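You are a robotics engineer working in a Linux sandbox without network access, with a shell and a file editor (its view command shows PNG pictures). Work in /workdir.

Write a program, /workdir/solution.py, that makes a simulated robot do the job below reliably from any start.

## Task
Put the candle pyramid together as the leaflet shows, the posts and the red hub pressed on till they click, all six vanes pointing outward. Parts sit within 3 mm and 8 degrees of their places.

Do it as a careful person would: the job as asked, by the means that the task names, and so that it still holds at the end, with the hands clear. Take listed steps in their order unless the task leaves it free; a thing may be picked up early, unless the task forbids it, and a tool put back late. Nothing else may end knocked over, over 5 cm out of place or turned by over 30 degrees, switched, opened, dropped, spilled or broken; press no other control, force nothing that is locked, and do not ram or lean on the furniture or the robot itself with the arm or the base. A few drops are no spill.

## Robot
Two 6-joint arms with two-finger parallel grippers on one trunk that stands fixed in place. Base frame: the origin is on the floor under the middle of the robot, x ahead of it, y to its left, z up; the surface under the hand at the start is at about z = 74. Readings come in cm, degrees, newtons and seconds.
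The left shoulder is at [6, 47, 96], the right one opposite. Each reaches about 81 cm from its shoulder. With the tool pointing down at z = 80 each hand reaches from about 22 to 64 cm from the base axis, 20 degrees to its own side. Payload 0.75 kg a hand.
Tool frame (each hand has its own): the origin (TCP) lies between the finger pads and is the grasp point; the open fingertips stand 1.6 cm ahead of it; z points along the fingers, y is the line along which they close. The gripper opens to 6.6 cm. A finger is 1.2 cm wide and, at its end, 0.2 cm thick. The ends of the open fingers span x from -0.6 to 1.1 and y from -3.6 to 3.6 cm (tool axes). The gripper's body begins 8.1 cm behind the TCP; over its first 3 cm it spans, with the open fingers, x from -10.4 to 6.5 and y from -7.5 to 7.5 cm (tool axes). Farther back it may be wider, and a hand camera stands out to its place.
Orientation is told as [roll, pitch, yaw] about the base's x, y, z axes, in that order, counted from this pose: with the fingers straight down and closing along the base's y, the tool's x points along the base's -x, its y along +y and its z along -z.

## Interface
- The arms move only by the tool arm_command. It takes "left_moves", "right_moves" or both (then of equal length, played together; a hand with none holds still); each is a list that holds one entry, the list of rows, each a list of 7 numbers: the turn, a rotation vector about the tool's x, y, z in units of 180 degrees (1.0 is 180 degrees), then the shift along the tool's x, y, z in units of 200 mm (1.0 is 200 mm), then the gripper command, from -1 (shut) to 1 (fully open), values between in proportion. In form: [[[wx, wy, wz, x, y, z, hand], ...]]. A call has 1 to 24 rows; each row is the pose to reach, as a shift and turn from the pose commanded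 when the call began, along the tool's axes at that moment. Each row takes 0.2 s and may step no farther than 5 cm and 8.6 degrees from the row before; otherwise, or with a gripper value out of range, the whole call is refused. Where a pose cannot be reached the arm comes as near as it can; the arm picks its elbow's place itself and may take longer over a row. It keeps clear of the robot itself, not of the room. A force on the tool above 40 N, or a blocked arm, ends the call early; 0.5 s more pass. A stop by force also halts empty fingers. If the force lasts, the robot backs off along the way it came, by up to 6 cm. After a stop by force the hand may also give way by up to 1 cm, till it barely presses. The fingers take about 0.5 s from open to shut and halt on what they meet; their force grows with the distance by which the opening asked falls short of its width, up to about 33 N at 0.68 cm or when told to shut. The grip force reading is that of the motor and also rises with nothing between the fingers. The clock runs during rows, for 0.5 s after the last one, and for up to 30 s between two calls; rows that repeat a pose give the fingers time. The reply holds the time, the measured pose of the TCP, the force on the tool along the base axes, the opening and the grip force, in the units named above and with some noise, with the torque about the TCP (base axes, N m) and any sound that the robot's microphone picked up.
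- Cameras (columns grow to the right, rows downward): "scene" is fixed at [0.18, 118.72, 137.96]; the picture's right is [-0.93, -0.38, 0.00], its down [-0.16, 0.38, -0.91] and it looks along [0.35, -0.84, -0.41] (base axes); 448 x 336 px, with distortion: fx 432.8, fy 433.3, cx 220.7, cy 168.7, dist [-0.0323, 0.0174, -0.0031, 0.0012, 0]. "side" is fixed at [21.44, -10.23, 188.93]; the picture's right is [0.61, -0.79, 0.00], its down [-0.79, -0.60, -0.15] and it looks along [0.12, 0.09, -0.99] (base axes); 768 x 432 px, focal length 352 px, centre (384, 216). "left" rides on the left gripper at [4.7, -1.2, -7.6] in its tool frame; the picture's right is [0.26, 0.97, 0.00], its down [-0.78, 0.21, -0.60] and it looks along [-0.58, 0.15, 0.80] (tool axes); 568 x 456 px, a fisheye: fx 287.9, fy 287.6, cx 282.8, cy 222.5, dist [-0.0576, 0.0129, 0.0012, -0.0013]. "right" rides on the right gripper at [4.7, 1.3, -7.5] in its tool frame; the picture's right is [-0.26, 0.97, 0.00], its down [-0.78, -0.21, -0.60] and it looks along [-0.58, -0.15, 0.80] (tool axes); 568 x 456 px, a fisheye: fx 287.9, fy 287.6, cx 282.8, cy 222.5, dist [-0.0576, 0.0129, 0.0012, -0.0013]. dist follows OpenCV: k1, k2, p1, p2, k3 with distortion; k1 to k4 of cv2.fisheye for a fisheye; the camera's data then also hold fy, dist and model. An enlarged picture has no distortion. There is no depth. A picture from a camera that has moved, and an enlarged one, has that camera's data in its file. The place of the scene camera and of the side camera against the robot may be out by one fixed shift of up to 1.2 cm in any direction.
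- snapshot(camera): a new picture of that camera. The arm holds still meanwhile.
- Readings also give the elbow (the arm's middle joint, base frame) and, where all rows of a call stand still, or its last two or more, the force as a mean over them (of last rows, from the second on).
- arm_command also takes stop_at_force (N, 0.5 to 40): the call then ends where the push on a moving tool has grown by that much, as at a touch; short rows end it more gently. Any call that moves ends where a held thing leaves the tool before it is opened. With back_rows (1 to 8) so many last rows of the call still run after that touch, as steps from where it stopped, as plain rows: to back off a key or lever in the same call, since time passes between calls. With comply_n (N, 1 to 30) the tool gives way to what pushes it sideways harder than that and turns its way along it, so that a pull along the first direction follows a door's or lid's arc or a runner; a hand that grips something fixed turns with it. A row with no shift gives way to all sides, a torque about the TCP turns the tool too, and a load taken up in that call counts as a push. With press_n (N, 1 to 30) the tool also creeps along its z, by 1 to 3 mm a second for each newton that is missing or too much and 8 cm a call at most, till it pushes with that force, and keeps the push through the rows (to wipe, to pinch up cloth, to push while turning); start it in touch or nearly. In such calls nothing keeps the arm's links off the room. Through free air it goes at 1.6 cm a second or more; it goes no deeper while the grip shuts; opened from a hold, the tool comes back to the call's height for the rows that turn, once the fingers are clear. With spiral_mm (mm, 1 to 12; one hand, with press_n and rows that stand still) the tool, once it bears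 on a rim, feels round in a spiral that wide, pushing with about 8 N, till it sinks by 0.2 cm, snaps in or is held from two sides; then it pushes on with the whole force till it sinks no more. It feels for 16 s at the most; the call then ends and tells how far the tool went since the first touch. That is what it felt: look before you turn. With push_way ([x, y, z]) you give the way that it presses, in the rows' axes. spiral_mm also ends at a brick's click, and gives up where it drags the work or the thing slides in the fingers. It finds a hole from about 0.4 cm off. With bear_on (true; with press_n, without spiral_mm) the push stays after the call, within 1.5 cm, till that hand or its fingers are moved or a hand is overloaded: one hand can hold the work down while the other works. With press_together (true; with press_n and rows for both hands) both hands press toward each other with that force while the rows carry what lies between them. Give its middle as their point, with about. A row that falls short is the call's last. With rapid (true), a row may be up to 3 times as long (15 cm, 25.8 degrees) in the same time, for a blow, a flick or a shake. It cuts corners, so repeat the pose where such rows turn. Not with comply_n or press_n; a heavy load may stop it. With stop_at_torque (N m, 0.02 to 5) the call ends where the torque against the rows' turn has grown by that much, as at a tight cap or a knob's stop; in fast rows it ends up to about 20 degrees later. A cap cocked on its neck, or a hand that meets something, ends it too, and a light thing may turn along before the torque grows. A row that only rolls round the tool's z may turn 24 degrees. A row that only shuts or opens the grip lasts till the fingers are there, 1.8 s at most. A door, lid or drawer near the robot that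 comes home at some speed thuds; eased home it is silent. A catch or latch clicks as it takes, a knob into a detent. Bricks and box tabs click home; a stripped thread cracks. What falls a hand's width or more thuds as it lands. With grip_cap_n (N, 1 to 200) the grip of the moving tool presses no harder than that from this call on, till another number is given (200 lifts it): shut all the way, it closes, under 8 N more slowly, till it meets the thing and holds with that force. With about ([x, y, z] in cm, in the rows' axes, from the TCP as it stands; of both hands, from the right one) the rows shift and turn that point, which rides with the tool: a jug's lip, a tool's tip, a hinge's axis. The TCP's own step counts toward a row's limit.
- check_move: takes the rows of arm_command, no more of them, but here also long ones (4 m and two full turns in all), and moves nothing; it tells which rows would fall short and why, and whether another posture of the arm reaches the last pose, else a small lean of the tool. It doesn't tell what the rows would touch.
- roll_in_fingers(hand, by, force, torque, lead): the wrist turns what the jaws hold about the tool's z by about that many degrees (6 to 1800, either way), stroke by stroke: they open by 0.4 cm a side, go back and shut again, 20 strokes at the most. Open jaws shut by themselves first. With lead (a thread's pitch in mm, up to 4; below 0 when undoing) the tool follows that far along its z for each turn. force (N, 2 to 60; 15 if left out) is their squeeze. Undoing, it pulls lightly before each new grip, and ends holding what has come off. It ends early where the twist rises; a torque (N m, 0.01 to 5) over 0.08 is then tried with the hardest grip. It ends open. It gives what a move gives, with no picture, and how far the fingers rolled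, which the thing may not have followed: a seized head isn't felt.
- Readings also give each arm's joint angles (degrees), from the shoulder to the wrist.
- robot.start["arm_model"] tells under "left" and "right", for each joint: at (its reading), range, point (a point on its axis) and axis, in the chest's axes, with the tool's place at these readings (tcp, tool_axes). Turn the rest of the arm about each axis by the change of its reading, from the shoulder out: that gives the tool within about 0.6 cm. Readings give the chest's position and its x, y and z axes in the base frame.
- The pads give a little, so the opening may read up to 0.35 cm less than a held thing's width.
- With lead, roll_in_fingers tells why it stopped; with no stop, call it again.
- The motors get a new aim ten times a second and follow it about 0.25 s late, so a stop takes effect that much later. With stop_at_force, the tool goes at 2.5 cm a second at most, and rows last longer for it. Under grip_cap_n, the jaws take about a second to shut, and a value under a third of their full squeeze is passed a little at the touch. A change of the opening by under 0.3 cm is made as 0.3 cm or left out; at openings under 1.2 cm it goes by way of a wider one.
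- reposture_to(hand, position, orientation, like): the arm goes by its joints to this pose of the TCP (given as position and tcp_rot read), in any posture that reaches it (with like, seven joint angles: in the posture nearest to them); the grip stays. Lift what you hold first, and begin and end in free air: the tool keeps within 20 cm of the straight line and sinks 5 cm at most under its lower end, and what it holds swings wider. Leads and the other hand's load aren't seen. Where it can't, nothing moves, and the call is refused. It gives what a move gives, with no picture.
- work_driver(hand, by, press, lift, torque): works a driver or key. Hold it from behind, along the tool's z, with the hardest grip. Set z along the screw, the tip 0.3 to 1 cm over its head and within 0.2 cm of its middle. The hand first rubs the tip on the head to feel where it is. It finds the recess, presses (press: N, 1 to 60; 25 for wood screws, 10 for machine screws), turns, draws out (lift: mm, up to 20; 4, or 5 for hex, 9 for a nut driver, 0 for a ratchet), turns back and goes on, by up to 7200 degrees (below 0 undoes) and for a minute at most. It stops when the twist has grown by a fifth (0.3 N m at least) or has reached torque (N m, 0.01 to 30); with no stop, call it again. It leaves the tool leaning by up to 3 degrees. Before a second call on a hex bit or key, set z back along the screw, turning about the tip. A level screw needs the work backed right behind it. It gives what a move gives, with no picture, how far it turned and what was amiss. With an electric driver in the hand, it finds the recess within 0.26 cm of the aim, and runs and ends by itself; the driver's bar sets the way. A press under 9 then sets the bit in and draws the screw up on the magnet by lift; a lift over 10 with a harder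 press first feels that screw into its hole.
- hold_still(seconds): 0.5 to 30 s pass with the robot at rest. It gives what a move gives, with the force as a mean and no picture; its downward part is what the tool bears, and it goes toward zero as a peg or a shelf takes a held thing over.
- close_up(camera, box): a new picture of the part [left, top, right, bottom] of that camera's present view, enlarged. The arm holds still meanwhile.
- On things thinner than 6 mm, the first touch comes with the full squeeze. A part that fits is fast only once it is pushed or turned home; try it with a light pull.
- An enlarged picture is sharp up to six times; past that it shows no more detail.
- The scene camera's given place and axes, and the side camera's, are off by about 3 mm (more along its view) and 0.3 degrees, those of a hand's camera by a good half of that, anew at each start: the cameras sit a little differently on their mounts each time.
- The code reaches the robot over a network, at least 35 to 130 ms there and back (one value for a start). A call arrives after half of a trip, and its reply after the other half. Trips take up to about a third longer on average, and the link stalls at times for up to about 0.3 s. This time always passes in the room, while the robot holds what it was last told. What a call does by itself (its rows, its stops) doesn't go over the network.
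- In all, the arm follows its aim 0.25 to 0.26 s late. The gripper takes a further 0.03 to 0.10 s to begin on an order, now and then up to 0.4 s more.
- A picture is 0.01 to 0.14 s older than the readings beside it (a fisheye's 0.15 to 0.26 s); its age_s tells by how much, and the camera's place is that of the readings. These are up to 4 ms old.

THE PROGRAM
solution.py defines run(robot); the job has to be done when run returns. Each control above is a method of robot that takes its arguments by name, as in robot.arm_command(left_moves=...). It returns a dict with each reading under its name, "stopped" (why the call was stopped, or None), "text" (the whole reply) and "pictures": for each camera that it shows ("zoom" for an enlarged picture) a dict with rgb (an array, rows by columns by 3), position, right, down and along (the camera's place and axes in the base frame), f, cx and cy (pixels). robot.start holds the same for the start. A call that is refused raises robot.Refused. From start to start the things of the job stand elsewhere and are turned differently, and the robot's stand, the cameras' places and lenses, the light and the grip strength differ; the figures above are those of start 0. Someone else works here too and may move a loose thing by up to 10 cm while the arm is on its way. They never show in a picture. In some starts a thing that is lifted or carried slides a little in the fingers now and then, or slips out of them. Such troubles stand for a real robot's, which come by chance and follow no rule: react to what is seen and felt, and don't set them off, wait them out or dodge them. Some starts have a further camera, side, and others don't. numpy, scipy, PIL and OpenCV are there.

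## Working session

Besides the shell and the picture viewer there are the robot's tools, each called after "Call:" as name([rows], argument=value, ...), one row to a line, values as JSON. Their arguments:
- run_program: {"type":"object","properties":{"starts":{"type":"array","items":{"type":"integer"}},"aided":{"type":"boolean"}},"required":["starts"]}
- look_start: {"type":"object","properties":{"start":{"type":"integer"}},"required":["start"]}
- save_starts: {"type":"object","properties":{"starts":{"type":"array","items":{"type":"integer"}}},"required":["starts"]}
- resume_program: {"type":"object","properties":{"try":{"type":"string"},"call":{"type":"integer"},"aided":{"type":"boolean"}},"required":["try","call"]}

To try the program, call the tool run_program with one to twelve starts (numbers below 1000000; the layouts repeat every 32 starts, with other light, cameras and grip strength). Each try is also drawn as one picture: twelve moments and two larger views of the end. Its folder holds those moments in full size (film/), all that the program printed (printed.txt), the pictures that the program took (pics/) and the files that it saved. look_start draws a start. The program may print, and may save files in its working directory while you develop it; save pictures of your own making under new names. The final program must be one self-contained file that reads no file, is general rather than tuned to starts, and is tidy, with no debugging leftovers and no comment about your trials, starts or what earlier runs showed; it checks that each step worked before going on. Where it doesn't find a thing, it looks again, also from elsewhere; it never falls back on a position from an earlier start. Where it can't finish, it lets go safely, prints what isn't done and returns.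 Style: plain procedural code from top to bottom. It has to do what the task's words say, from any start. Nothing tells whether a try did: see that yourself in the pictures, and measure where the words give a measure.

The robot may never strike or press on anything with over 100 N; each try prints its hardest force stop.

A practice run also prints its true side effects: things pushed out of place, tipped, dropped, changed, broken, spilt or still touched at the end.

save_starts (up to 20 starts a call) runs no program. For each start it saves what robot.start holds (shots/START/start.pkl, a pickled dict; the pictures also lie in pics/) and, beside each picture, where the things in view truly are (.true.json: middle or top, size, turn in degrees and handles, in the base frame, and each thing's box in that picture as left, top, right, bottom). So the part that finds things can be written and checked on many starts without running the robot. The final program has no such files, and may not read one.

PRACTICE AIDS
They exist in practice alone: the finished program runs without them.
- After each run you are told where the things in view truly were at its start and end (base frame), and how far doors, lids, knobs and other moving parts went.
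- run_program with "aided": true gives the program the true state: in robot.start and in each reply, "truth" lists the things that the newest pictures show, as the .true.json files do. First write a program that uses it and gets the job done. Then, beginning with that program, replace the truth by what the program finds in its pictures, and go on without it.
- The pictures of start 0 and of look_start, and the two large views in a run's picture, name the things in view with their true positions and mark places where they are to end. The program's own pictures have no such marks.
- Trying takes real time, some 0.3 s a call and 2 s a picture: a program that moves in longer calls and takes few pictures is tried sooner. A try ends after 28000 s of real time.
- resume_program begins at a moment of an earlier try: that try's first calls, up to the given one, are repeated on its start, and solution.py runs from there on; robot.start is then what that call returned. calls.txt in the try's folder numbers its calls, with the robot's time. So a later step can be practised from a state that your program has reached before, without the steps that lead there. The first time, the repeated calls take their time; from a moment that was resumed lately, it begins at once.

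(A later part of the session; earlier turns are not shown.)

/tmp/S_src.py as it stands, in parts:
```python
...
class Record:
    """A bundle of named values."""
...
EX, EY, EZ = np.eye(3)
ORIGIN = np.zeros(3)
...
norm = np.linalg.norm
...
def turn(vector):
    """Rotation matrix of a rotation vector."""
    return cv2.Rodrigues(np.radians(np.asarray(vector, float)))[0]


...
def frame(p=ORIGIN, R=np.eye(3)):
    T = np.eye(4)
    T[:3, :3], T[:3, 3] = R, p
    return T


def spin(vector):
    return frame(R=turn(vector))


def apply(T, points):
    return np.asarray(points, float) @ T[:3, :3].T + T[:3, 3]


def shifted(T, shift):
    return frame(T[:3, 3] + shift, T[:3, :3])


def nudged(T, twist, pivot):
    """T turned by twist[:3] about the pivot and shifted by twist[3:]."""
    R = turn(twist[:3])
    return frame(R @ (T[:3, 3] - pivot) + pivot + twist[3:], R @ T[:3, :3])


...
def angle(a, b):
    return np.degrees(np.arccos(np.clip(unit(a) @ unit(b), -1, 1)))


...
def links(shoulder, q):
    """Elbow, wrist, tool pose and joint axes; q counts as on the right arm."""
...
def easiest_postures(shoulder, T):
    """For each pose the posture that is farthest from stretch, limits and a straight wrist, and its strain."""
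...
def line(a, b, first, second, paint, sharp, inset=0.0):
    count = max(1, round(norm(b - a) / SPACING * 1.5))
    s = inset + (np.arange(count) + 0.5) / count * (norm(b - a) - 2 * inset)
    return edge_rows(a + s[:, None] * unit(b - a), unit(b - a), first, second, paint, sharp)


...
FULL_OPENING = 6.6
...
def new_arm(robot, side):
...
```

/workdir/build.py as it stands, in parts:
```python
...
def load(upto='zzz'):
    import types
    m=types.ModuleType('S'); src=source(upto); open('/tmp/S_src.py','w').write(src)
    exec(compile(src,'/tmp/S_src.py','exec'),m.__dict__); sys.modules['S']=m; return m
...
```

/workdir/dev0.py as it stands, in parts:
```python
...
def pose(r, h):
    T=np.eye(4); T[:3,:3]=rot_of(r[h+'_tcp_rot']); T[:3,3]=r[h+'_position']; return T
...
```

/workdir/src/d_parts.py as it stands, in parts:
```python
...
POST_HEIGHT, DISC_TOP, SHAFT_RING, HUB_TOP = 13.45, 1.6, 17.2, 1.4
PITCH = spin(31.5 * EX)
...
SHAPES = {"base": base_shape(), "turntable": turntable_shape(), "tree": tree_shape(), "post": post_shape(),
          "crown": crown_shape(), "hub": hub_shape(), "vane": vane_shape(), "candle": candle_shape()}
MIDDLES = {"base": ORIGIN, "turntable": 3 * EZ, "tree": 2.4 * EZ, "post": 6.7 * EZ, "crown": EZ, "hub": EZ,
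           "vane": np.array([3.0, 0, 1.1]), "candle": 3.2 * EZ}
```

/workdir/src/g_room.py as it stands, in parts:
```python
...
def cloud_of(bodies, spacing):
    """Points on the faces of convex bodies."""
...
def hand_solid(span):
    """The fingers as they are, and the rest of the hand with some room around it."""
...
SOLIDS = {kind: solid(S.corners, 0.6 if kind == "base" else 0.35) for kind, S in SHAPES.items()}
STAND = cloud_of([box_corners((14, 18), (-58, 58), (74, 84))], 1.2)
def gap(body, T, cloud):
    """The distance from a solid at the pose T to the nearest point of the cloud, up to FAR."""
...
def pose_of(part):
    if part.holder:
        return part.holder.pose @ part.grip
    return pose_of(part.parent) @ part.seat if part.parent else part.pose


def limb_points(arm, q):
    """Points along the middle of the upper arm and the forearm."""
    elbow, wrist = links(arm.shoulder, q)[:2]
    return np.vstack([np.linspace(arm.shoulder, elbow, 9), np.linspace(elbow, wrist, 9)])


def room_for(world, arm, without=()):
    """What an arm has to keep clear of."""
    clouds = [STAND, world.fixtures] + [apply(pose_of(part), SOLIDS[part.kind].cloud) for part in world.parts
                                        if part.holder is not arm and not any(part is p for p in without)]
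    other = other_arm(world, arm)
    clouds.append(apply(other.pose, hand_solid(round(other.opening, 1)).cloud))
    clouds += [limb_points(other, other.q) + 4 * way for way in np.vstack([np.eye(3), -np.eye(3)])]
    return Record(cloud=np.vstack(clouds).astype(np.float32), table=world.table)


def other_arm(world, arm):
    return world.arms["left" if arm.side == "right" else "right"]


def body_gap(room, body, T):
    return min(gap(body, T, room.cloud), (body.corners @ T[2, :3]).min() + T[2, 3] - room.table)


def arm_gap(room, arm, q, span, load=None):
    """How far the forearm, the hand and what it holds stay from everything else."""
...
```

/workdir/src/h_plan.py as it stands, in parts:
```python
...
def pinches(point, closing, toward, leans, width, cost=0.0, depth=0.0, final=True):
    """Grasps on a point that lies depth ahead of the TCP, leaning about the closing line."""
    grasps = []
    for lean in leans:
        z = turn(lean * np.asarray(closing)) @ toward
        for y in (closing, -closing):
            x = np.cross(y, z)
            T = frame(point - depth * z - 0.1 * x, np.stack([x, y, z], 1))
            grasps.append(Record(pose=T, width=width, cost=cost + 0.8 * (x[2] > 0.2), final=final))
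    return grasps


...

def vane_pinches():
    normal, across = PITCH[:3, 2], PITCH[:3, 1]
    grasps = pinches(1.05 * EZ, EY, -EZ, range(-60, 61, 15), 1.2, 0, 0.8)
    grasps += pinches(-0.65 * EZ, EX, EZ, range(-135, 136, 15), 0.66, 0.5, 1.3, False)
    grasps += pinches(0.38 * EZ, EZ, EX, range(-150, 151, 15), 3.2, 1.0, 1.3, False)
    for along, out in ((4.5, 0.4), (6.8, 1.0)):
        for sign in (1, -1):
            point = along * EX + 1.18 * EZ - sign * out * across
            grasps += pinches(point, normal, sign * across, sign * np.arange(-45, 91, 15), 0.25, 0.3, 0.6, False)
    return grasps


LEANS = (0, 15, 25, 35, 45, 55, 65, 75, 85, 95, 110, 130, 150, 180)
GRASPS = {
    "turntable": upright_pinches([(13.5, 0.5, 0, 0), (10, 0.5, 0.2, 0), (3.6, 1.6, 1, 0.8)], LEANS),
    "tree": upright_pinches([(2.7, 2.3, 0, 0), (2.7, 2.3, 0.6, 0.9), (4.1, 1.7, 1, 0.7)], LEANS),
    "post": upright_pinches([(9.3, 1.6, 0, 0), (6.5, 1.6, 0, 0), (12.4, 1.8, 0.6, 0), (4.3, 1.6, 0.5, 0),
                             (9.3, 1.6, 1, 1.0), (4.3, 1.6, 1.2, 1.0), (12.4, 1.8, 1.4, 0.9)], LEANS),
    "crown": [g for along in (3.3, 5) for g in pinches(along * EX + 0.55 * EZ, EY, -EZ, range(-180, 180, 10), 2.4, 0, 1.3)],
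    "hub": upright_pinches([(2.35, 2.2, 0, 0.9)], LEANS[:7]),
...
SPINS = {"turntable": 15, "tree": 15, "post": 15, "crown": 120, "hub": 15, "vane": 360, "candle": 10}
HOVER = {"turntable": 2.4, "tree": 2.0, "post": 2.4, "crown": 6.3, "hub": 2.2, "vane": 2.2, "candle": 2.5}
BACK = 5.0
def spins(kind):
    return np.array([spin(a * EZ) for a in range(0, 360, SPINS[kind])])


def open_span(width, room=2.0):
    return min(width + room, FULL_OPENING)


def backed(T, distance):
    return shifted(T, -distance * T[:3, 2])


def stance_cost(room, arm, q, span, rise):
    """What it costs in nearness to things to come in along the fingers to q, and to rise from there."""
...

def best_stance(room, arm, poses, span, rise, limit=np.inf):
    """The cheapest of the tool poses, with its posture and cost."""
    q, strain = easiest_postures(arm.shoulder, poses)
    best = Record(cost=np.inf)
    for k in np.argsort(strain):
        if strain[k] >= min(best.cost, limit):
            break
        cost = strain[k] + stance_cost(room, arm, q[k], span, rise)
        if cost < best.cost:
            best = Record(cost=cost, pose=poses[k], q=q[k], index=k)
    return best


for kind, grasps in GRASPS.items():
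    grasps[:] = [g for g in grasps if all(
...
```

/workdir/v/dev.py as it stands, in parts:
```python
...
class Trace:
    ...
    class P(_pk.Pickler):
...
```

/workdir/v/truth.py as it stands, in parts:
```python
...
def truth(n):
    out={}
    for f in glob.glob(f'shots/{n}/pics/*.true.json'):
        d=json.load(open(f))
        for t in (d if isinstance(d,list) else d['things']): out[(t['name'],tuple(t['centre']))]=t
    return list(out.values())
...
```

```bash
cd /workdir && cat v/dev.py v/exp8.py v/run8.py v/truth.py devv.py build.py py
```

```text
np.set_printoptions(precision=2,suppress=True,linewidth=200)
import pickle as _pk, time as _tm, os as _os, re as _re
class Trace:
    def __init__(s,robot,n=0): s._r=robot; s.start=robot.start; s.Refused=robot.Refused; s.n=n; s.t=0; s.last=None
    def __getattr__(s,name):
        f=getattr(s._r,name)
        def g(**k):
            s.n+=1; r=f(**k); s.t=r.get('time_s',s.t); s.last=r
            extra=[l for l in r.get('text','').split('\n') if _re.search('click|thud|crack|sound|heard|slid|left the',l)]
            if r.get('stopped') or extra: print('   [%d] %s STOP=%s %s'%(s.n,name,r.get('stopped'),extra))
            return r
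        return g
DBG=Record(n=0,moves=[],robot=None)
def say(*a): print('[%d %.0fs]'%(DBG.robot.n,DBG.robot.t),*a,flush=True)
def snap(tag,view,items=()):
    im=np.clip(view.rgb,0,255).astype(np.uint8)[:,:,::-1].copy()
    for S,T in items:
        E=seen_edges(view,S,T,most=1500)
        for p in E.pixels.round().astype(int): im[p[1]:p[1]+2,p[0]:p[0]+1]=(255,60,255)
    DBG.n+=1; cv2.putText(im,'%d %s'%(DBG.n,tag),(4,20),0,0.65,(0,255,255),2); cv2.imwrite('d%03d_%s.jpg'%(DBG.n,tag.split()[0]),im,[1,88])
_follow=follow
def follow(arm,path,*a,**k):
    s=_follow(arm,path,*a,**k)
    if s: say('follow:',s,arm.q-path[-1])
    return s
def save(world,name):
    arms=list(world.arms.values()); keep=[(a.robot,a.reply) for a in arms]; r=world.robot
    for a in arms: a.robot=None; a.reply=None
    world.robot=None
    ids={}; 
    class P(_pk.Pickler):
        def reducer_override(s,o):
            if isinstance(o,Record): return (__import__('argparse').Namespace,(),o.__dict__)
            return NotImplemented
    with open(name+'.pkl','wb') as f: P(f).dump((world,r.n))
    for a,(x,y) in zip(arms,keep): a.robot,a.reply=x,y
    world.robot=r; say('saved',name)
def restore(robot,path):
    class U(_pk.Unpickler):
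        def find_class(s,m,n): return Record if n=='Namespace' else super().find_class(m,n)
    world,n=U(open(path,'rb')).load(); robot=DBG.robot=world.robot=Trace(robot,n)
    for a in world.arms.values(): a.robot=robot; take_reading(a,robot.start); a.aim=None
    return world
def part_at(kind,T): return Record(kind=kind,pose=T,parent=None,holder=None)
def vane_at(c,y,t):
    R=turn(y*EZ)@turn(-t*EX); return part_at('vane',frame(c-R@[3.9,0,0.6],R))
def world0(robot):
    robot=DBG.robot=Trace(robot)
    W=Record(robot=robot,arms={s:new_arm(robot,s) for s in ('left','right')},table=74.0,chance=np.random.default_rng(0))
    tun,B=_pk.load(open('/workdir/v/cal.pkl','rb'))[0]
    for k,a in enumerate(W.arms.values()): a.offsets=tun[12*k:12*k+6]; a.mount=nudged(a.given_mount,tun[12*k+6:12*k+12],a.given_mount[:3,3]); take_reading(a,robot.start)
    W.fixtures=cloud_of([np.array([[64,-14,74],[64,26,74],[80,-14,74],[80,26,74],[80,-14,98],[80,26,98.]])],1.2)
    W.parts=[part_at('base',B),part_at('turntable',frame([55,23.2,75.8],turn(30*EZ)))]+[part_at('tree',frame([*p,75])) for p in ((29.5,32.2),(40.9,40.5),(40.3,27.7))]
    W.parts+=[part_at('post',frame([36,y,75.7])) for y in (41.7,36.2,30.7)]+[part_at('crown',frame([53.7,41,74],turn(-38*EZ))),part_at('hub',frame([28.6,-15.3,74]))]
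    W.parts+=[part_at('candle',frame([33.5,y,74.4])) for y in (-26.3,-31.8,-37.3)]
    W.parts+=[vane_at(*a) for a in (([49.1,-29.4,75.4],-108,33),([44.6,-16.3,75.1],153,78),([49,-40.6,75.1],-92,76),([37.3,-45.5,75.1],-57,76),([65.6,-26.7,75.1],-35,76),([69.6,-38.9,75.1],-92,76))]
    return W
def goals_of(parent,seats,kind): return np.array([pose_of(parent)@s@r for s in seats for r in spins(kind)])
def plan(W,arm,part,parent,seats):
    t=_tm.time(); room=room_for(W,arm,[part]); best=Record(cost=np.inf); here=pose_of(part)@spins(part.kind); there=goals_of(parent,seats,part.kind)
    gs=[g for g in GRASPS[part.kind] if g.final]; low=[g.cost+sum(easiest_postures(arm.shoulder,p@g.pose)[1].min() for p in (here,there)) for g in gs]
    for k in np.argsort(low):
        if low[k]>=best.cost: break
        g=gs[k]; a=best_stance(room,arm,here@g.pose,open_span(g.width),3,best.cost-g.cost)
        if np.isinf(a.cost): continue
        b=best_stance(room,arm,there@g.pose,open_span(g.width,1),HOVER[part.kind],best.cost-g.cost-a.cost)
        if g.cost+a.cost+b.cost<best.cost: best=Record(cost=g.cost+a.cost+b.cost,grasp=g,a=a,b=b)
    if np.isfinite(best.cost): say('plan',part.kind,'%.2f+%.2f+%.2f'%(best.grasp.cost,best.a.cost,best.b.cost),'z',best.a.pose[:3,2],best.b.pose[:3,2],'G',best.grasp.pose[:3,3],'%.1fs'%(_tm.time()-t))
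    else: say('no plan',part.kind)
    return best
def settle(arm,T,tol=0.1):
    for i in range(3):
        if norm(T[:3,3]-arm.pose[:3,3])<tol: break
        steer(arm,arm.pose[:3,3],T[:3,3]-arm.pose[:3,3],weights=(1,1,1))
    return (arm.pose[:3,3]-T[:3,3])
def pick(W,arm,part,grasp,st):
    span=open_span(grasp.width); G=inv(part.pose)@st.pose
    if not go(W,arm,nearest_posture(arm,backed(st.pose,BACK),st.q),span): say('no route'); return False
    v=look_at(arm,part); old=part.pose
    if part.kind in('turntable','hub','crown'):
        fs=[]
        for y in range(0,120 if part.kind!='hub' else 60,15): part.pose=old@spin(y*EZ); fs.append((refit(W,[v],part,(3,3,15,1,1,0.3),2),y))
        f,y=max(fs,key=lambda f:f[0].score); part.pose=f.pose
        G=inv(frame(f.pose[:3,3]))@shifted(st.pose,f.pose[:3,3]-old[:3,3]); G=inv(f.pose)@frame(f.pose[:3,3])@G
    else: f=refit(W,[v],part,(3,3,3,1,1,0.3),2); part.pose=f.pose
    say('pre',round(f.score,2),f.pose[:3,3]-old[:3,3]); snap('pre',v,[(SHAPES[part.kind],part.pose)])
    glide(arm,backed(part.pose@G,1.5)); v2=look_at(arm,part); old=part.pose; f=refit(W,[v,v2],part,(3,3,3,1,1,0.3)); part.pose=f.pose
    say('pre2',round(f.score,2),f.pose[:3,3]-old[:3,3])
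    T=part.pose@G; glide(arm,T,0.8); e0=arm.pose[:3,3]-T[:3,3]; say('at',e0,settle(arm,T,0.15))
    set_fingers(arm,0,5); part.grip=inv(arm.pose)@part.pose; part.grip[1,3]-=apply(part.grip,apply(G,[0,0,0]))[1]; part.holder=arm; arm.load=part
    glide(arm,shifted(arm.pose,3.5*EZ),1.0,free=False); held(W,arm,part,[look_at(arm,part)]); return True
def held(W,arm,part,views,tag='held'):
    f=refit(W,views,part,(5,10,5,0.4,0.15,0.4),0.8,arm.pose[:3,:3]); D=inv(arm.pose)@f.pose@inv(part.grip); part.grip=inv(arm.pose)@f.pose
    say(tag,'open',arm.opening,'score',round(f.score,2),f.count,'turn',turn_of(D),'shift',D[:3,3])
    for v in views: snap(tag,v,[(SHAPES[part.kind],f.pose)]+([(SHAPES[W.target.kind],pose_of(W.target))] if tag!='held' else []))
    return f
def set_pose(part,T):
    if part.parent: part.seat=inv(pose_of(part.parent))@T
    else: part.pose=T
def measure(W,arm,part,parent,seat,tag,loaded=False):
    W.target=parent; pts=np.vstack([apply(pose_of(part),SOLIDS[part.kind].corners),apply(pose_of(parent),SOLIDS[parent.kind].corners)])
    v=look(arm,pts,15); old=pose_of(parent); f=refit(W,[v],parent,(3,3,8,1,1,1) if loaded else (1,1,8,0.5,0.5,0.3),1.5); D=inv(old)@f.pose
    g=refit(W,[v],part,(5,10,5,0.4,0.15,0.4),0,arm.pose[:3,:3]); S=inv(arm.pose)@g.pose@inv(part.grip); part.grip=inv(arm.pose)@g.pose
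    if not loaded and parent.kind in('turntable','hub'): parent.seat=parent.seat@spin(turn_of(D)[2]*EZ)
    goal=f.pose@seat; E=inv(goal)@g.pose; R=goal[:3,:3]; snap(tag,v,[(SHAPES[part.kind],g.pose),(SHAPES[parent.kind],f.pose)])
    say(tag,'parent %.2f'%f.score,turn_of(D),D[:3,3],'| part %.2f'%g.score,turn_of(S),S[:3,3],'| REL',R@E[:3,3],R@turn_of(E),'open',arm.opening); return goal
PINS={'turntable':1.4,'tree':1.0,'post':1.33,'crown':1.35,'hub':1.1,'vane':1.2,'candle':1.29}
def insert(W,arm,part,parent,seats,press=(0.2,),tries=5):
    kind=part.kind; room=room_for(W,arm); goals=goals_of(parent,seats,kind); w=max(arm.opening,0.5)+0.2; depth=PINS[kind]
    st=best_stance(room,arm,goals@inv(part.grip),open_span(w,1),HOVER[kind])
    if np.isinf(st.cost): say('no stance'); return
    seat=inv(pose_of(parent))@goals[st.index]; goal=goals[st.index]; tool=lambda h: goal@frame(h*EZ)@inv(part.grip)
    tip=np.array([0,0,-depth if kind not in('crown','hub','candle') else 0]); err=lambda: apply(pose_of(part),tip)-apply(goal,tip)
    def step(h,free=True):
        steer(arm,apply(pose_of(part),tip),h*EZ-err(),free); return '(%2.0f %2.0f|%3.0f)'%tuple(100*(err()-depth*EZ))
    if not go(W,arm,nearest_posture(arm,tool(HOVER[kind]+1.5),st.q)): say('no route'); return
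    goal=measure(W,arm,part,parent,seat,'high'); glide(arm,tool(HOVER[kind]),0.8); goal=measure(W,arm,part,parent,seat,'hover')
    if kind=='crown':
        say(*[step(h) for h in (5.7,5.2,4.7,4.2,3.7,3.2,2.7,2.3)]); goal=measure(W,arm,part,parent,seat,'hover')
    for n in range(tries):
        out=[step(depth+0.6),step(depth+0.3)]
        for i in range(3):
            if norm(err()[:2])<0.09 and err()[2]<depth+0.45: break
            out.append(step(depth+0.2))
        out+=[step(depth-0.1,False),step(depth-0.5,False)]; say(*out,arm.reply[arm.side+'_mean force'])
        free=goal; goal=measure(W,arm,part,parent,seat,'in',True); e=err(); goal=free
        if e[2]<depth-0.2: break
        glide(arm,tool(depth+1.2),0.6,free=False); goal=measure(W,arm,part,parent,seat,'hover')
    for p in press:
        s=glide(arm,tool(-p),0.3,free=False); say('press',p,s,err(),arm.reply[arm.side+'_mean force']); measure(W,arm,part,parent,seat,'pressed',True)
        if 'click' in arm.reply['text']: break
    if p>0.3: glide(arm,tool(0),0.5,free=False)
    part.parent,part.seat,part.holder,arm.load=parent,seat,None,None
    set_fingers(arm,open_span(w,1.2),4); glide(arm,backed(arm.pose,BACK),1.0)
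    v=look_at(arm,part,parent); g=refit(W,[v],parent,(2,2,5,0.6,0.6,0.6),1.5); v.pose=pose_of(parent)@inv(g.pose)@v.pose; f=refit(W,[v],part,(3,3,5,.3,.3,.5),1); E=inv(pose_of(part))@f.pose
    say('after',round(f.score,2),E[:3,3],turn_of(E)); snap('after',v,[(SHAPES[kind],f.pose),(SHAPES[parent.kind],pose_of(parent))])
def job(W,arm,part,parent,seats,**k):
    park(W,other_arm(W,arm)); p=plan(W,arm,part,parent,seats)
    if np.isfinite(p.cost) and pick(W,arm,part,p.grasp,p.a): insert(W,arm,part,parent,seats,**k)
def ring(r,z,n,first=0): return [spin((first+360*k/n)*EZ)@frame([r,0,z]) for k in range(n)]
def run(robot):
    W=world0(robot); L,R=W.arms.values(); P=W.parts; base,tt=P[:2]
    job(W,L,tt,base,[frame(0.4*EZ)]); save(W,'c1')
    s=ring(3.3,DISC_TOP,3); s.sort(key=lambda x:-norm(apply(pose_of(tt),x[:3,3])-L.shoulder))
    for k,t in enumerate((P[4],P[3],P[2])): job(W,L,t,tt,[s[k]])
    save(W,'c2')
    s=ring(7.2,0,3)
    for k,t in zip((2,0,1),P[5:8]): job(W,L,t,base,[s[k]],press=(0.3,0.8,1.3,1.8,2.4))
    save(W,'c3')
    job(W,L,P[8],base,[frame(POST_HEIGHT*EZ)]); save(W,'c4')
    job(W,R,P[9],tt,[frame(SHAFT_RING*EZ)],press=(0.3,0.8,1.3,1.8,2.4)); save(W,'c5')
import json,glob,numpy as np
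def truth(n):
    out={}
    for f in glob.glob(f'shots/{n}/pics/*.true.json'):
        d=json.load(open(f))
        for t in (d if isinstance(d,list) else d['things']): out[(t['name'],tuple(t['centre']))]=t
    return list(out.values())
if __name__=='__main__':
  for n in range(16):
    T=truth(n); d=lambda t:min(np.hypot(t['centre'][0]-6,t['centre'][1]-s) for s in (47,-47))
    b=[t for t in T if 'base' in t['name']][0]
    print(n,'base',b['centre'][:2],b['yaw'],'|',' '.join('%s(%d,%d)d%d t%d'%(t['name'].split()[-1][:2],*t['centre'][:2],d(t),t['tilt']) for t in T if (d(t)>62 or t['tilt'] not in (0,76) and not 70<t['tilt']<82) and 'base' not in t['name']), '|',{k:sum(k in t['name'] for t in T) for k in ('vane','tree','candle','post','hub')}.values().__repr__()[12:-1])
import sys; sys.path.insert(0,'/workdir')
import build; S=build.load()
from S import *
import pickle,time
np.set_printoptions(precision=2,suppress=True,linewidth=170)
def campose(p):
    R=np.stack([p['right'],p['down'],p['along']],1); u,_,v=np.linalg.svd(R); return frame(p['position'],u@v)
def draw(view,items,scale=1):
    im=np.clip(view.rgb,0,255).astype(np.uint8)[:,:,::-1].copy()
    if scale!=1: im=cv2.resize(im,None,fx=scale,fy=scale,interpolation=cv2.INTER_CUBIC)
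    for it in items:
        E=seen_edges(view,it[0],it[1],most=2000)
        for p,k in zip(E.pixels,E.kinds):
            u,v=((p+0.5)*scale-0.5).round().astype(int); im[v,u]=it[2] if len(it)>2 else [(255,0,255),(255,255,0),(0,255,0)][k]
    return im
def grid(ims,cols,out='v/a.png',w=None):
    if w: ims=[cv2.resize(i,(w,int(i.shape[0]*w/i.shape[1])),interpolation=cv2.INTER_AREA) for i in ims]
    h=max(i.shape[0] for i in ims); ww=max(i.shape[1] for i in ims)
    ims=[cv2.copyMakeBorder(i,0,h-i.shape[0],0,ww-i.shape[1],cv2.BORDER_CONSTANT) for i in ims]
    while len(ims)%cols: ims.append(np.zeros_like(ims[0]))
    cv2.imwrite('/workdir/'+out,np.vstack([np.hstack(ims[i:i+cols]) for i in range(0,len(ims),cols)]))
def refine_params(make,p,free,items,rounds=2,reach=4,slack=(20,20,20,5,5,5),sig=0.3):
    """items: list of [views, T]; Gauss-Newton on shape parameters and poses together"""
    p=dict(p); p0=dict(p)
    for it in range(rounds):
        M=make(**p); Ms=[make(**{**p,k:p[k]+1e-4}) for k in free]
        H=np.diag([1/(sig*(30 if k.startswith('deg') else 1))**2 for k in free]); g=H@np.array([p0[k]-p[k] for k in free]); sc=[]
        for item in items:
            views,T=item[:2]; sl=item[2] if len(item)>2 else slack
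            r=fit(views,M,T,sl,reaches=(reach,reach,3)); item[1]=T=r.pose; sc.append(r.score)
            A=np.zeros((len(free)+6,)*2); b=np.zeros(len(free)+6)
            for view in views:
                E=seen_edges(view,M,T,most=3000); off,st=match_edges(view,E,reach); eye=apply(inv(T),view.pose[:3,3])
                J=pixel_jacobian(view,apply(T,E.points),E.normals,T[:3,3]); base=outline(M,eye); cols=[]
                for m in Ms:
                    o=outline(m,eye)
                    if len(o)!=len(base):
                        from scipy.spatial import cKDTree
                        d,i=cKDTree(o[:,:3]).query(E.points); P=np.where((d<2e-3)[:,None],o[i,:3],E.points)
                    else: P=o[E.index,:3]
                    cols.append(((project(view,apply(T,P))-E.pixels)*E.normals).sum(1)/1e-4)
                J=np.hstack([np.array(cols).T,J]); w=st/(1+(off/(reach/2))**2)**2/4
                A+=J.T@(J*w[:,None]); b+=J.T@(w*off)
            n=len(free); A[n:,n:]+=np.diag(1/np.array(sl,float)**2); K=A[:n,n:]@inv(A[n:,n:])
            H+=A[:n,:n]-K@A[n:,:n]; g+=b[:n]-K@b[n:]
        d=np.linalg.solve(H,g)
        for k,x in zip(free,d): p[k]+=x
    sd=np.sqrt(np.diag(inv(H)))
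    print('score %.2f min %.2f'%(np.mean(sc),min(sc)),' '.join('%s=%.3f(%.3f)'%(k,p[k],s) for k,s in zip(free,sd)))
    return p
import glob,sys
def source(upto='zzz'):
    fs=sorted(glob.glob('/workdir/src/*.py'),key=lambda f:f.split('/')[-1].split('_')[0])
    return ''.join(open(f).read() for f in fs if f.split('/')[-1]<upto)
def load(upto='zzz'):
    import types
    m=types.ModuleType('S'); src=source(upto); open('/tmp/S_src.py','w').write(src)
    exec(compile(src,'/tmp/S_src.py','exec'),m.__dict__); sys.modules['S']=m; return m
if __name__=='__main__':
    src=source()
    for f in sys.argv[1:]: src+='\n\n'+open(f).read()
    open('/workdir/solution.py','w').write(src); print(len(src.splitlines()),'lines')
#!/bin/bash
cd /workdir; OMP_NUM_THREADS=1 OPENBLAS_NUM_THREADS=1 PYTHONPATH=$PYTHONPATH:/workdir:/workdir/v exec python3 "$@"
```

View /workdir/start0/pics/000_side.png

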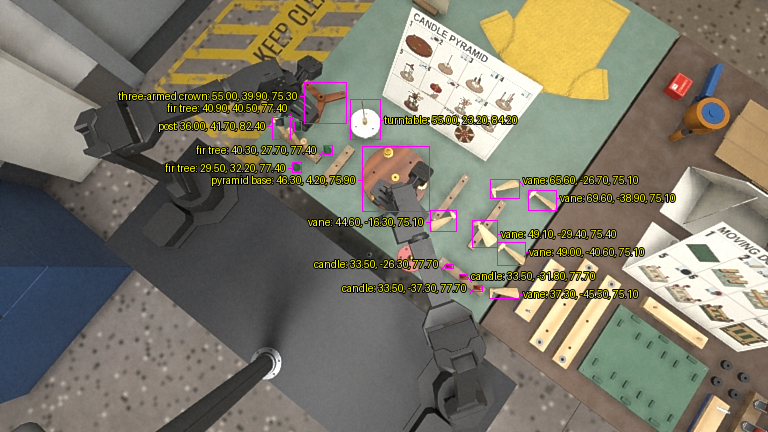

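View /workdir/start0/pics/000_scene.png

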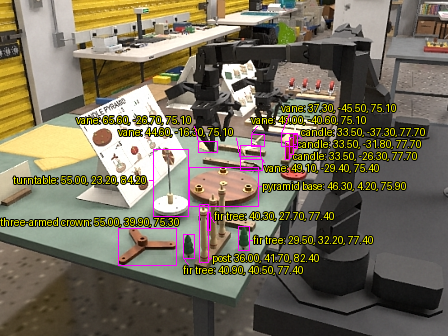

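```bash
cd /workdir && python3 - <<'EOF'
import re
s=open('src/g_room.py').read()
old=s[s.index('def room_for'):s.index('def other_arm')]
new='''def arm_cloud(arm, q, span):
    elbow, wrist, T, _ = links(arm.shoulder, q)
    middles = np.vstack([np.linspace(arm.shoulder, elbow, 9), np.linspace(elbow, wrist, 9)])
    return np.vstack([apply(T, hand_solid(round(span, 1)).cloud)] + [middles + 4 * way for way in (*np.eye(3), *-np.eye(3))])


def room_of(world, without=(), more=()):
    """What a hand has to keep clear of."""
    clouds = [apply(pose_of(part), SOLIDS[part.kind].cloud) for part in world.parts if part not in without]
    return Record(cloud=np.vstack([STAND, world.fixtures, *clouds, *more]).astype(np.float32), table=world.table)


def room_for(world, arm):
    other = other_arm(world, arm)
    return room_of(world, [arm.load], [arm_cloud(other, other.q, other.opening)])


'''
s=s.replace(old,new)
old=s[s.index('def limb_points'):s.index('def arm_cloud')]
s=s.replace(old,'')
open('src/g_room.py','w').write(s)

s=open('src/d_parts.py').read()
s+='''

def ring(radius, z, count, first=0.0):
    return [spin((first + 360 * k / count) * EZ) @ frame([radius, 0, z]) for k in range(count)]


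# In the leaflet's order: what each part sits on, its seats there, and how deep it goes in.
STEPS = {
    "turntable": Record(parent="base", seats=ring(0, 0.4, 1), depth=1.4),
    "tree": Record(parent="turntable", seats=ring(3.3, DISC_TOP, 3), depth=1.0),
    "post": Record(parent="base", seats=ring(7.2, 0, 3), depth=1.33),
    "crown": Record(parent="base", seats=ring(0, POST_HEIGHT, 1), depth=1.35),
    "hub": Record(parent="turntable", seats=ring(0, SHAFT_RING, 1), depth=1.1),
    "vane": Record(parent="hub", seats=ring(3.2, HUB_TOP, 6), depth=1.2),
    "candle": Record(parent="base", seats=ring(8.8, 0.21, 3, 60), depth=1.29),
}


def first_of(world, kind):
    return next((part for part in world.parts if part.kind == kind), None)


def is_loose(part):
    return part.kind != "base" and not part.parent and not part.holder


def riders(world, carrier):
    """All parts that sit on the carrier, directly or not."""
    return [rider for part in world.parts if part.parent is carrier for rider in [part] + riders(world, part)]


def free_seats(world, kind):
    taken = [part.seat[:3, 3] for part in world.parts if part.kind == kind and part.parent]
    return [seat for seat in STEPS[kind].seats if all(norm(seat[:3, 3] - spot) > 1 for spot in taken)]
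'''
open('src/d_parts.py','w').write(s)

s=open('src/h_plan.py').read()
old=s[s.index('def vane_pinches'):s.index('LEANS =')]
new='''def vane_pinches():
    """On the head's sides, for putting it in; on the peg, the head's length or the blade, for picking it up."""
    grasps = pinches(1.05 * EZ, EY, -EZ, range(-60, 61, 15), 1.2, 0, 0.8)
    grasps += pinches(-0.65 * EZ, EX, EZ, range(-135, 136, 15), 0.66, 1.0, 1.3, False)
    grasps += pinches(0.38 * EZ, EZ, EX, range(-150, 151, 15), 3.2, 0.5, 1.3, False)
    for along, out in ((4.8, 0.4), (6.8, 1.0)):
        for sign in (1, -1):
            point = along * EX + 1.18 * EZ - sign * out * PITCH[:3, 1]
            for askew in (-20, 0, 20):
                R = turn(askew * EX) @ PITCH[:3, :3]
                blade = pinches(point, R[:, 2], sign * R[:, 1], sign * np.arange(-40, 81, 20), 0.25 + abs(askew) / 20,
                                0.3 + abs(askew) / 50, 0.6, False)
                for grasp in blade:
                    grasp.shut = nudged(grasp.pose, np.r_[-askew * EX, ORIGIN], point)
                grasps += blade
    return grasps


'''
s=s.replace(old,new)
s=s.replace("Record(pose=T, width=width,","Record(pose=T, shut=T, width=width,")
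s=s.replace('''    """Grasps on a point that lies depth ahead of the TCP, leaning about the closing line."""''','''    """Grasps on a point that lies depth ahead of the TCP, leaning about the closing line.

    pose is the tool in the part's frame as it comes, shut as it holds; a final grasp can put the part in."""''')
old=s[s.index('def best_stance'):s.index('for kind, grasps in GRASPS')]
new='''def best_stance(room, arm, poses, span, rise, limit=np.inf):
    """The cheapest of the tool poses, with its posture and cost."""
    q, strain = easiest_postures(arm.shoulder, poses)
    best = Record(cost=np.inf)
    for k in np.argsort(strain):
        if strain[k] + 0.05 >= min(best.cost, limit):
            break
        cost = strain[k] + stance_cost(room, arm, q[k], span, rise)
        if cost < best.cost:
            best = Record(cost=cost, pose=poses[k], q=q[k], index=k)
    return best


'''
s=s.replace(old,new)
open('src/h_plan.py','w').write(s)
EOF
cat > src/h2_ways.py <<'EOF'


# ------------------------------------------------- planning a part's way to its seat

HAND_OVER_COST = 3.0
MEETING_SPOTS = np.array([(x, y, z) for x in (31, 38) for y in (-12, 0, 12) for z in (90, 98, 107)], float)
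MEETINGS = np.array([frame(MEETING_SPOTS[k % len(MEETING_SPOTS)], R)
                     for k, R in enumerate(Rotation.random(6000, random_state=0).as_matrix())])


def new_search(world, part, seats):
    """What the planning for one part keeps at hand."""
    carrier = pose_of(first_of(world, STEPS[part.kind].parent))
    spots = np.array([seat @ turned_by for seat in seats for turned_by in spins(part.kind)])
    search = Record(world=world, kind=part.kind, spots=spots, goals=carrier @ spots, room=room_of(world, [part]), known={})
    search.least = {arm: np.array([easiest_postures(arm.shoulder, search.goals @ g.shut)[1].min() if g.final else np.inf
                                   for g in GRASPS[part.kind]]) for arm in world.arms.values()}
    return search


def way_in(search, arm, hold):
    """How an arm can put the part into a seat as it holds it."""
    if not hold.final:
        return Record(cost=np.inf)
    stance = best_stance(search.room, arm, search.goals @ hold.shut, open_span(hold.width, 1), HOVER[search.kind])
    seat = search.spots[stance.index] if stance.cost < np.inf else None
    return Record(cost=stance.cost, last_cost=stance.cost, act="place", stance=stance, seat=seat)


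def hands_apart(first, second):
    """Whether two hands on one part keep clear of each other as one comes and the other goes."""
    for staying, moving in ((first, second), (second, first)):
        cloud = apply(staying.shut, hand_solid(round(staying.width, 1)).cloud)
        hand = hand_solid(round(open_span(moving.width), 1))
        if any(gap(hand, backed(moving.shut, back), cloud) < 0.7 for back in (0, BACK / 2, BACK)):
            return False
    return True


def meeting(search, giver, hold, grasp, limit):
    """The postures of both arms for a hand-over."""
    taker = other_arm(search.world, giver)
    poses = MEETINGS @ frame(-MIDDLES[search.kind])
    (giving, first), (taking, second) = (easiest_postures(a.shoulder, poses @ g.shut)
                                         for a, g in ((giver, hold), (taker, grasp)))
    costs = 0.5 * (first + second) + (MEETINGS[:, 2, 3] - 90) / 40
    for k in np.argsort(costs)[:40]:
        if costs[k] >= limit:
            break
        sides = ((giver, giving[k], hold, taker, taking[k]), (taker, taking[k], grasp, giver, giving[k]))
        if all(stance_cost(search.room, arm, q, FULL_OPENING, 0) == 0
               and arm_gap(Record(cloud=arm_cloud(other, beside, 0), table=0), arm, q, g.width) > 0.3
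               for arm, q, g, other, beside in sides):
            if body_gap(search.room, SOLIDS[search.kind], poses[k]) > 2:
                return Record(cost=costs[k], giving=giving[k], taking=taking[k])
    return Record(cost=np.inf)


def way_on(search, arm, hold, passes, limit=np.inf):
    """The cheapest way from a hold to a seat, with up to so many hand-overs."""
    key = arm, hold.source, passes
    if key in search.known and (search.known[key][0].cost < np.inf or search.known[key][1] >= limit):
        return search.known[key][0]
    best, other = way_in(search, arm, hold), other_arm(search.world, arm)
    if passes:
        grasps, turns = GRASPS[search.kind], spins(search.kind)[::max(1, 45 // SPINS[search.kind])]
        least = np.minimum(search.least[other], HAND_OVER_COST + search.least[arm].min() if passes > 1 else np.inf)
        facing = np.array([g.shut[:3, 2] for g in grasps]) @ (hold.shut[:3, 2] @ turns[:, :3, :3]).T
        efforts = HAND_OVER_COST + np.array([g.cost + 9 * (g.shut is not g.pose) for g in grasps])[:, None] + 0.4 * facing
        bounds = efforts + least[:, None]
        for k, t in zip(*np.unravel_index(np.argsort(bounds, None), bounds.shape)):
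            allowed = min(best.cost - 0.5, limit, 16)
            if bounds[k, t] >= allowed:
                break
            grasp = turned_grasp(grasps[k], turns[t])
            if hands_apart(hold, grasp):
                rest = way_on(search, other, grasp, passes - 1, allowed - efforts[k, t])
                if efforts[k, t] + rest.cost < allowed:
                    place = meeting(search, arm, hold, grasp, allowed - efforts[k, t] - rest.cost)
                    if place.cost < np.inf:
                        best = Record(cost=efforts[k, t] + rest.cost + place.cost, last_cost=rest.last_cost, act="pass",
                                      grasp=grasp, meeting=place)
    search.known[key] = best, limit
    return best


def turned_grasp(grasp, turned_by):
    return Record(pose=turned_by @ grasp.pose, shut=turned_by @ grasp.shut, width=grasp.width, final=grasp.final,
                  source=grasp)


def way_up(search, part, limit=np.inf):
    """The cheapest way for a loose part; it begins with picking it up."""
    turns, options = spins(part.kind), []
    for arm in search.world.arms.values():
        passed = HAND_OVER_COST + min(search.least[other_arm(search.world, arm)].min(),
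                                      HAND_OVER_COST + search.least[arm].min())
        poses = part.pose @ turns @ np.array([g.pose for g in GRASPS[part.kind]])[:, None]
        strains = easiest_postures(arm.shoulder, poses)[1].min(1)
        for grasp, strain, least, tools in zip(GRASPS[part.kind], strains, search.least[arm], poses):
            effort = grasp.cost + part.spoiled.get((arm.side, id(grasp)), 0)
            options.append((effort + strain + min(least, passed), effort, min(least, passed), arm, grasp, tools))
    best = Record(cost=np.inf)
    for bound, effort, least, arm, grasp, tools in sorted(options, key=lambda option: option[0]):
        allowed = min(best.cost - 0.2, limit)
        if bound >= allowed:
            break
        stance = best_stance(search.room, arm, tools, open_span(grasp.width), 3, allowed - effort - least)
        if effort + stance.cost + least < allowed:
            grasp = turned_grasp(grasp, turns[stance.index])
            rest = way_on(search, arm, grasp, 2, allowed - effort - stance.cost)
            if effort + stance.cost + rest.cost < allowed:
                best = Record(cost=effort + stance.cost + rest.cost, last_cost=rest.last_cost, act="pick", arm=arm,
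                              grasp=grasp, stance=stance)
    return best
EOF
cat > v/w0.py <<'EOF'
# offline worlds from the truth, for testing the planner
from devv import *
from truth import truth
class Fake:
    def __init__(s,n): s.start=pickle.load(open(f'/workdir/shots/{n}/start.pkl','rb'))
def part_at(kind,T): return Record(kind=kind,pose=T,parent=None,holder=None,spoiled={})
def offline(n):
    robot=Fake(n); W=Record(robot=robot,arms={s:new_arm(robot,s) for s in ('left','right')},table=74.0,chance=np.random.default_rng(0),parts=[])
    T=truth(n); b=[t for t in T if 'base' in t['name']][0]; bx,by=b['centre'][:2]
    W.fixtures=cloud_of([np.array([[bx+17,by-18,74],[bx+17,by+22,74],[bx+33,by-18,74],[bx+33,by+22,74],[bx+33,by-18,98],[bx+33,by+22,98.]])],1.2)
    W.parts=[part_at('base',frame([bx,by,76.4],turn(b['yaw']*EZ)))]
    for t in T:
        k=[k for k in SHAPES if k in t['name']][0]; c=np.array(t['centre'],float); R=turn(t['yaw']*EZ)
        if k=='base': continue
        if k=='vane': R=R@turn(-t['tilt']*EX); P=frame(c-R@[3.9,0,0.6],R)
        else:
            R=R@turn(t['tilt']*EX); S_=SOLIDS[k]; P=frame(c-R@((S_.low+S_.high)/2),R)
        P[2,3]+=max(0,74-apply(P,SOLIDS[k].corners)[:,2].min())
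        W.parts.append(part_at(k,P))
    p=first_of(W,'post')
    if p: W.parts+=[part_at('post',shifted(p.pose,-5.5*k*EY)) for k in (1,2)]
    W.parts.append(part_at('hub',frame([29,-15,74])))
    return W
EOF
cat > v/t3.py <<'EOF'
from w0 import *
print({k:len(g) for k,g in GRASPS.items()})
for n in map(int,sys.argv[1:]):
    W=offline(n); print('start',n,W.parts[0].pose[:2,3])
    for kind,step in STEPS.items():
        for part in [p for p in W.parts if p.kind==kind]:
            t=time.time(); seats=free_seats(W,kind)
            if not seats: break
            if kind=='post': seats=[max(seats,key=lambda s:(W.parts[0].pose@s)[0,3])]
            if kind in('tree','vane'): seats=step.seats
            s=new_search(W,part,seats); w=way_up(s,part); txt=''
            if w.cost<np.inf:
                arm,g=w.arm,w.grasp; txt='%s pick tilt %d'%(arm.side,angle(w.stance.pose[:3,2],-EZ))+' w%.1f'%g.width
                for p in (2,1,0):
                    o=way_on(s,arm,g,p)
                    if o.act=='place': txt+=' place tilt %d cost %.1f'%(angle(o.stance.pose[:3,2],-EZ),o.cost); break
                    txt+=' pass(%.1f w%.1f z%d)'%(o.meeting.cost,o.grasp.width,links(arm.shoulder,o.meeting.giving)[2][2,3]); arm,g=other_arm(W,arm),o.grasp
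            print('  ',kind,part.pose[:2,3].round(),'%.1f'%w.cost,txt,'%.1fs'%(time.time()-t))
            part.parent=first_of(W,step.parent); part.seat=free_seats(W,kind)[0] if kind!='post' else seats[0]
EOF
./py v/t3.py 0 1
```

```text
{'turntable': 43, 'tree': 84, 'post': 155, 'crown': 112, 'hub': 10, 'vane': 254, 'candle': 84}
start 0 [46.3  4.2]
   turntable [55. 23.] 0.0 left pick tilt 25 w0.5 place tilt 25 cost 0.0 0.0sTraceback (most recent call last):
  File "/workdir/v/t3.py", line 19, in <module>
    part.parent=first_of(W,step.parent); part.seat=free_seats(W,kind)[0] if kind!='post' else seats[0]
                                                   ~~~~~~~~~~^^^^^^^^
  File "/tmp/S_src.py", line 597, in free_seats
    taken = [part.seat[:3, 3] for part in world.parts if part.kind == kind and part.parent]
             ^^^^^^^^^
AttributeError: 'Record' object has no attribute 'seat'
```

```bash
cd /workdir && sed -i "s/part.parent=first_of(W,step.parent); part.seat=free_seats(W,kind)\[0\] if kind!='post' else seats\[0\]/part.seat=free_seats(W,kind)[0] if kind!='post' else seats[0]; part.parent=first_of(W,step.parent)/" v/t3.py && time ./py v/t3.py 0 1
```

```text
{'turntable': 43, 'tree': 84, 'post': 155, 'crown': 112, 'hub': 10, 'vane': 254, 'candle': 84}
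start 0 [46.3  4.2]
   turntable [55. 23.] 0.0 left pick tilt 25 w0.5 place tilt 25 cost 0.0 0.0s
   tree [30. 32.] 1.5 left pick tilt 35 w2.3 place tilt 34 cost 0.3 1.2s
   tree [41. 40.] 1.2 left pick tilt 65 w2.3 place tilt 65 cost 0.0 0.4s
   tree [40. 28.] 1.5 left pick tilt 45 w2.3 place tilt 44 cost 0.4 1.5s
   post [36. 42.] 0.9 left pick tilt 75 w1.6 place tilt 75 cost 0.6 0.3s
   post [36. 36.] 0.0 left pick tilt 0 w1.6 place tilt 0 cost 0.0 0.1s
   post [36. 31.] 0.2 left pick tilt 65 w1.6 place tilt 65 cost 0.2 0.1s
   crown [54. 41.] 0.7 left pick tilt 0 w2.4 place tilt 0 cost 0.1 0.1s
   hub [ 29. -15.] 1.4 right pick tilt 45 w2.2 place tilt 45 cost 0.4 0.1s
   vane [ 50. -26.] 2.1 right pick tilt 43 w1.2 place tilt 29 cost 1.0 0.0s
   vane [ 48. -18.] 5.5 right pick tilt 23 w1.2 pass(0.4 w1.2 z92) place tilt 14 cost 0.7 1.1s
   vane [ 49. -37.] 5.0 right pick tilt 31 w1.2 pass(0.3 w1.2 z90) place tilt 14 cost 0.7 0.4s
   vane [ 35. -43.] 4.2 right pick tilt 48 w0.2 pass(0.1 w1.2 z90) place tilt 14 cost 0.8 0.4s
   vane [ 62. -25.] 5.7 right pick tilt 31 w1.2 pass(0.2 w1.2 z89) place tilt 14 cost 1.5 0.9s
   vane [ 69. -35.] 5.6 right pick tilt 48 w0.2 pass(0.3 w1.2 z91) place tilt 14 cost 1.5 0.3s
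   candle [ 34. -26.] 0.8 right pick tilt 65 w1.4 place tilt 65 cost 0.2 0.3s
   candle [ 34. -32.] 0.9 right pick tilt 65 w1.4 place tilt 65 cost 0.2 0.3s
   candle [ 34. -37.] 0.7 right pick tilt 65 w1.4 place tilt 65 cost 0.2 0.1s
start 1 [47.  -2.3]
   turntable [63. 20.] 0.2 left pick tilt 79 w0.5 place tilt 85 cost 0.0 0.0s
   tree [30. 24.] 1.4 left pick tilt 35 w2.3 place tilt 34 cost 0.5 0.8s
   tree [31. 14.] 1.0 left pick tilt 45 w2.3 place tilt 44 cost 0.5 0.3s
   tree [26. 15.] 1.2 right pick tilt 34 w2.3 place tilt 35 cost 0.2 0.6s
   post [36. 37.] 0.8 left pick tilt 75 w1.6 place tilt 75 cost 0.6 0.1s
   post [36. 31.] 0.0 left pick tilt 14 w1.6 place tilt 14 cost 0.0 0.1s
   post [36. 26.] 0.4 left pick tilt 75 w1.6 place tilt 75 cost 0.3 0.1s
   crown [56. 36.] 1.5 left pick tilt 9 w2.4 place tilt 9 cost 0.4 0.1s
   hub [ 29. -15.] 0.4 right pick tilt 25 w2.2 place tilt 25 cost 0.0 0.0s
   vane [32.  2.] 4.8 left pick tilt 48 w0.2 pass(0.3 w1.2 z97) place tilt 14 cost 0.9 0.6s
   vane [ 52. -19.] 1.0 right pick tilt 15 w1.2 place tilt 14 cost 0.9 0.1s
   vane [ 65. -19.] 5.0 right pick tilt 45 w0.2 pass(0.4 w1.2 z92) place tilt 29 cost 1.1 0.2s
   vane [ 40. -38.] 2.5 right pick tilt 44 w1.2 place tilt 29 cost 1.0 0.1s
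   vane [ 73. -32.] inf  0.0s
   vane [ 44. -24.] 3.3 right pick tilt 35 w1.2 place tilt 14 cost 1.6 0.6s
   candle [ 34. -31.] 0.9 right pick tilt 65 w1.4 place tilt 65 cost 0.2 3.4s
   candle [ 34. -37.] 1.1 right pick tilt 65 w1.4 place tilt 65 cost 0.2 3.8s
   candle [ 34. -42.] 1.0 right pick tilt 65 w1.4 place tilt 65 cost 0.3 0.3s
real	0m20.424s
user	0m20.091s
sys	0m0.138s
```

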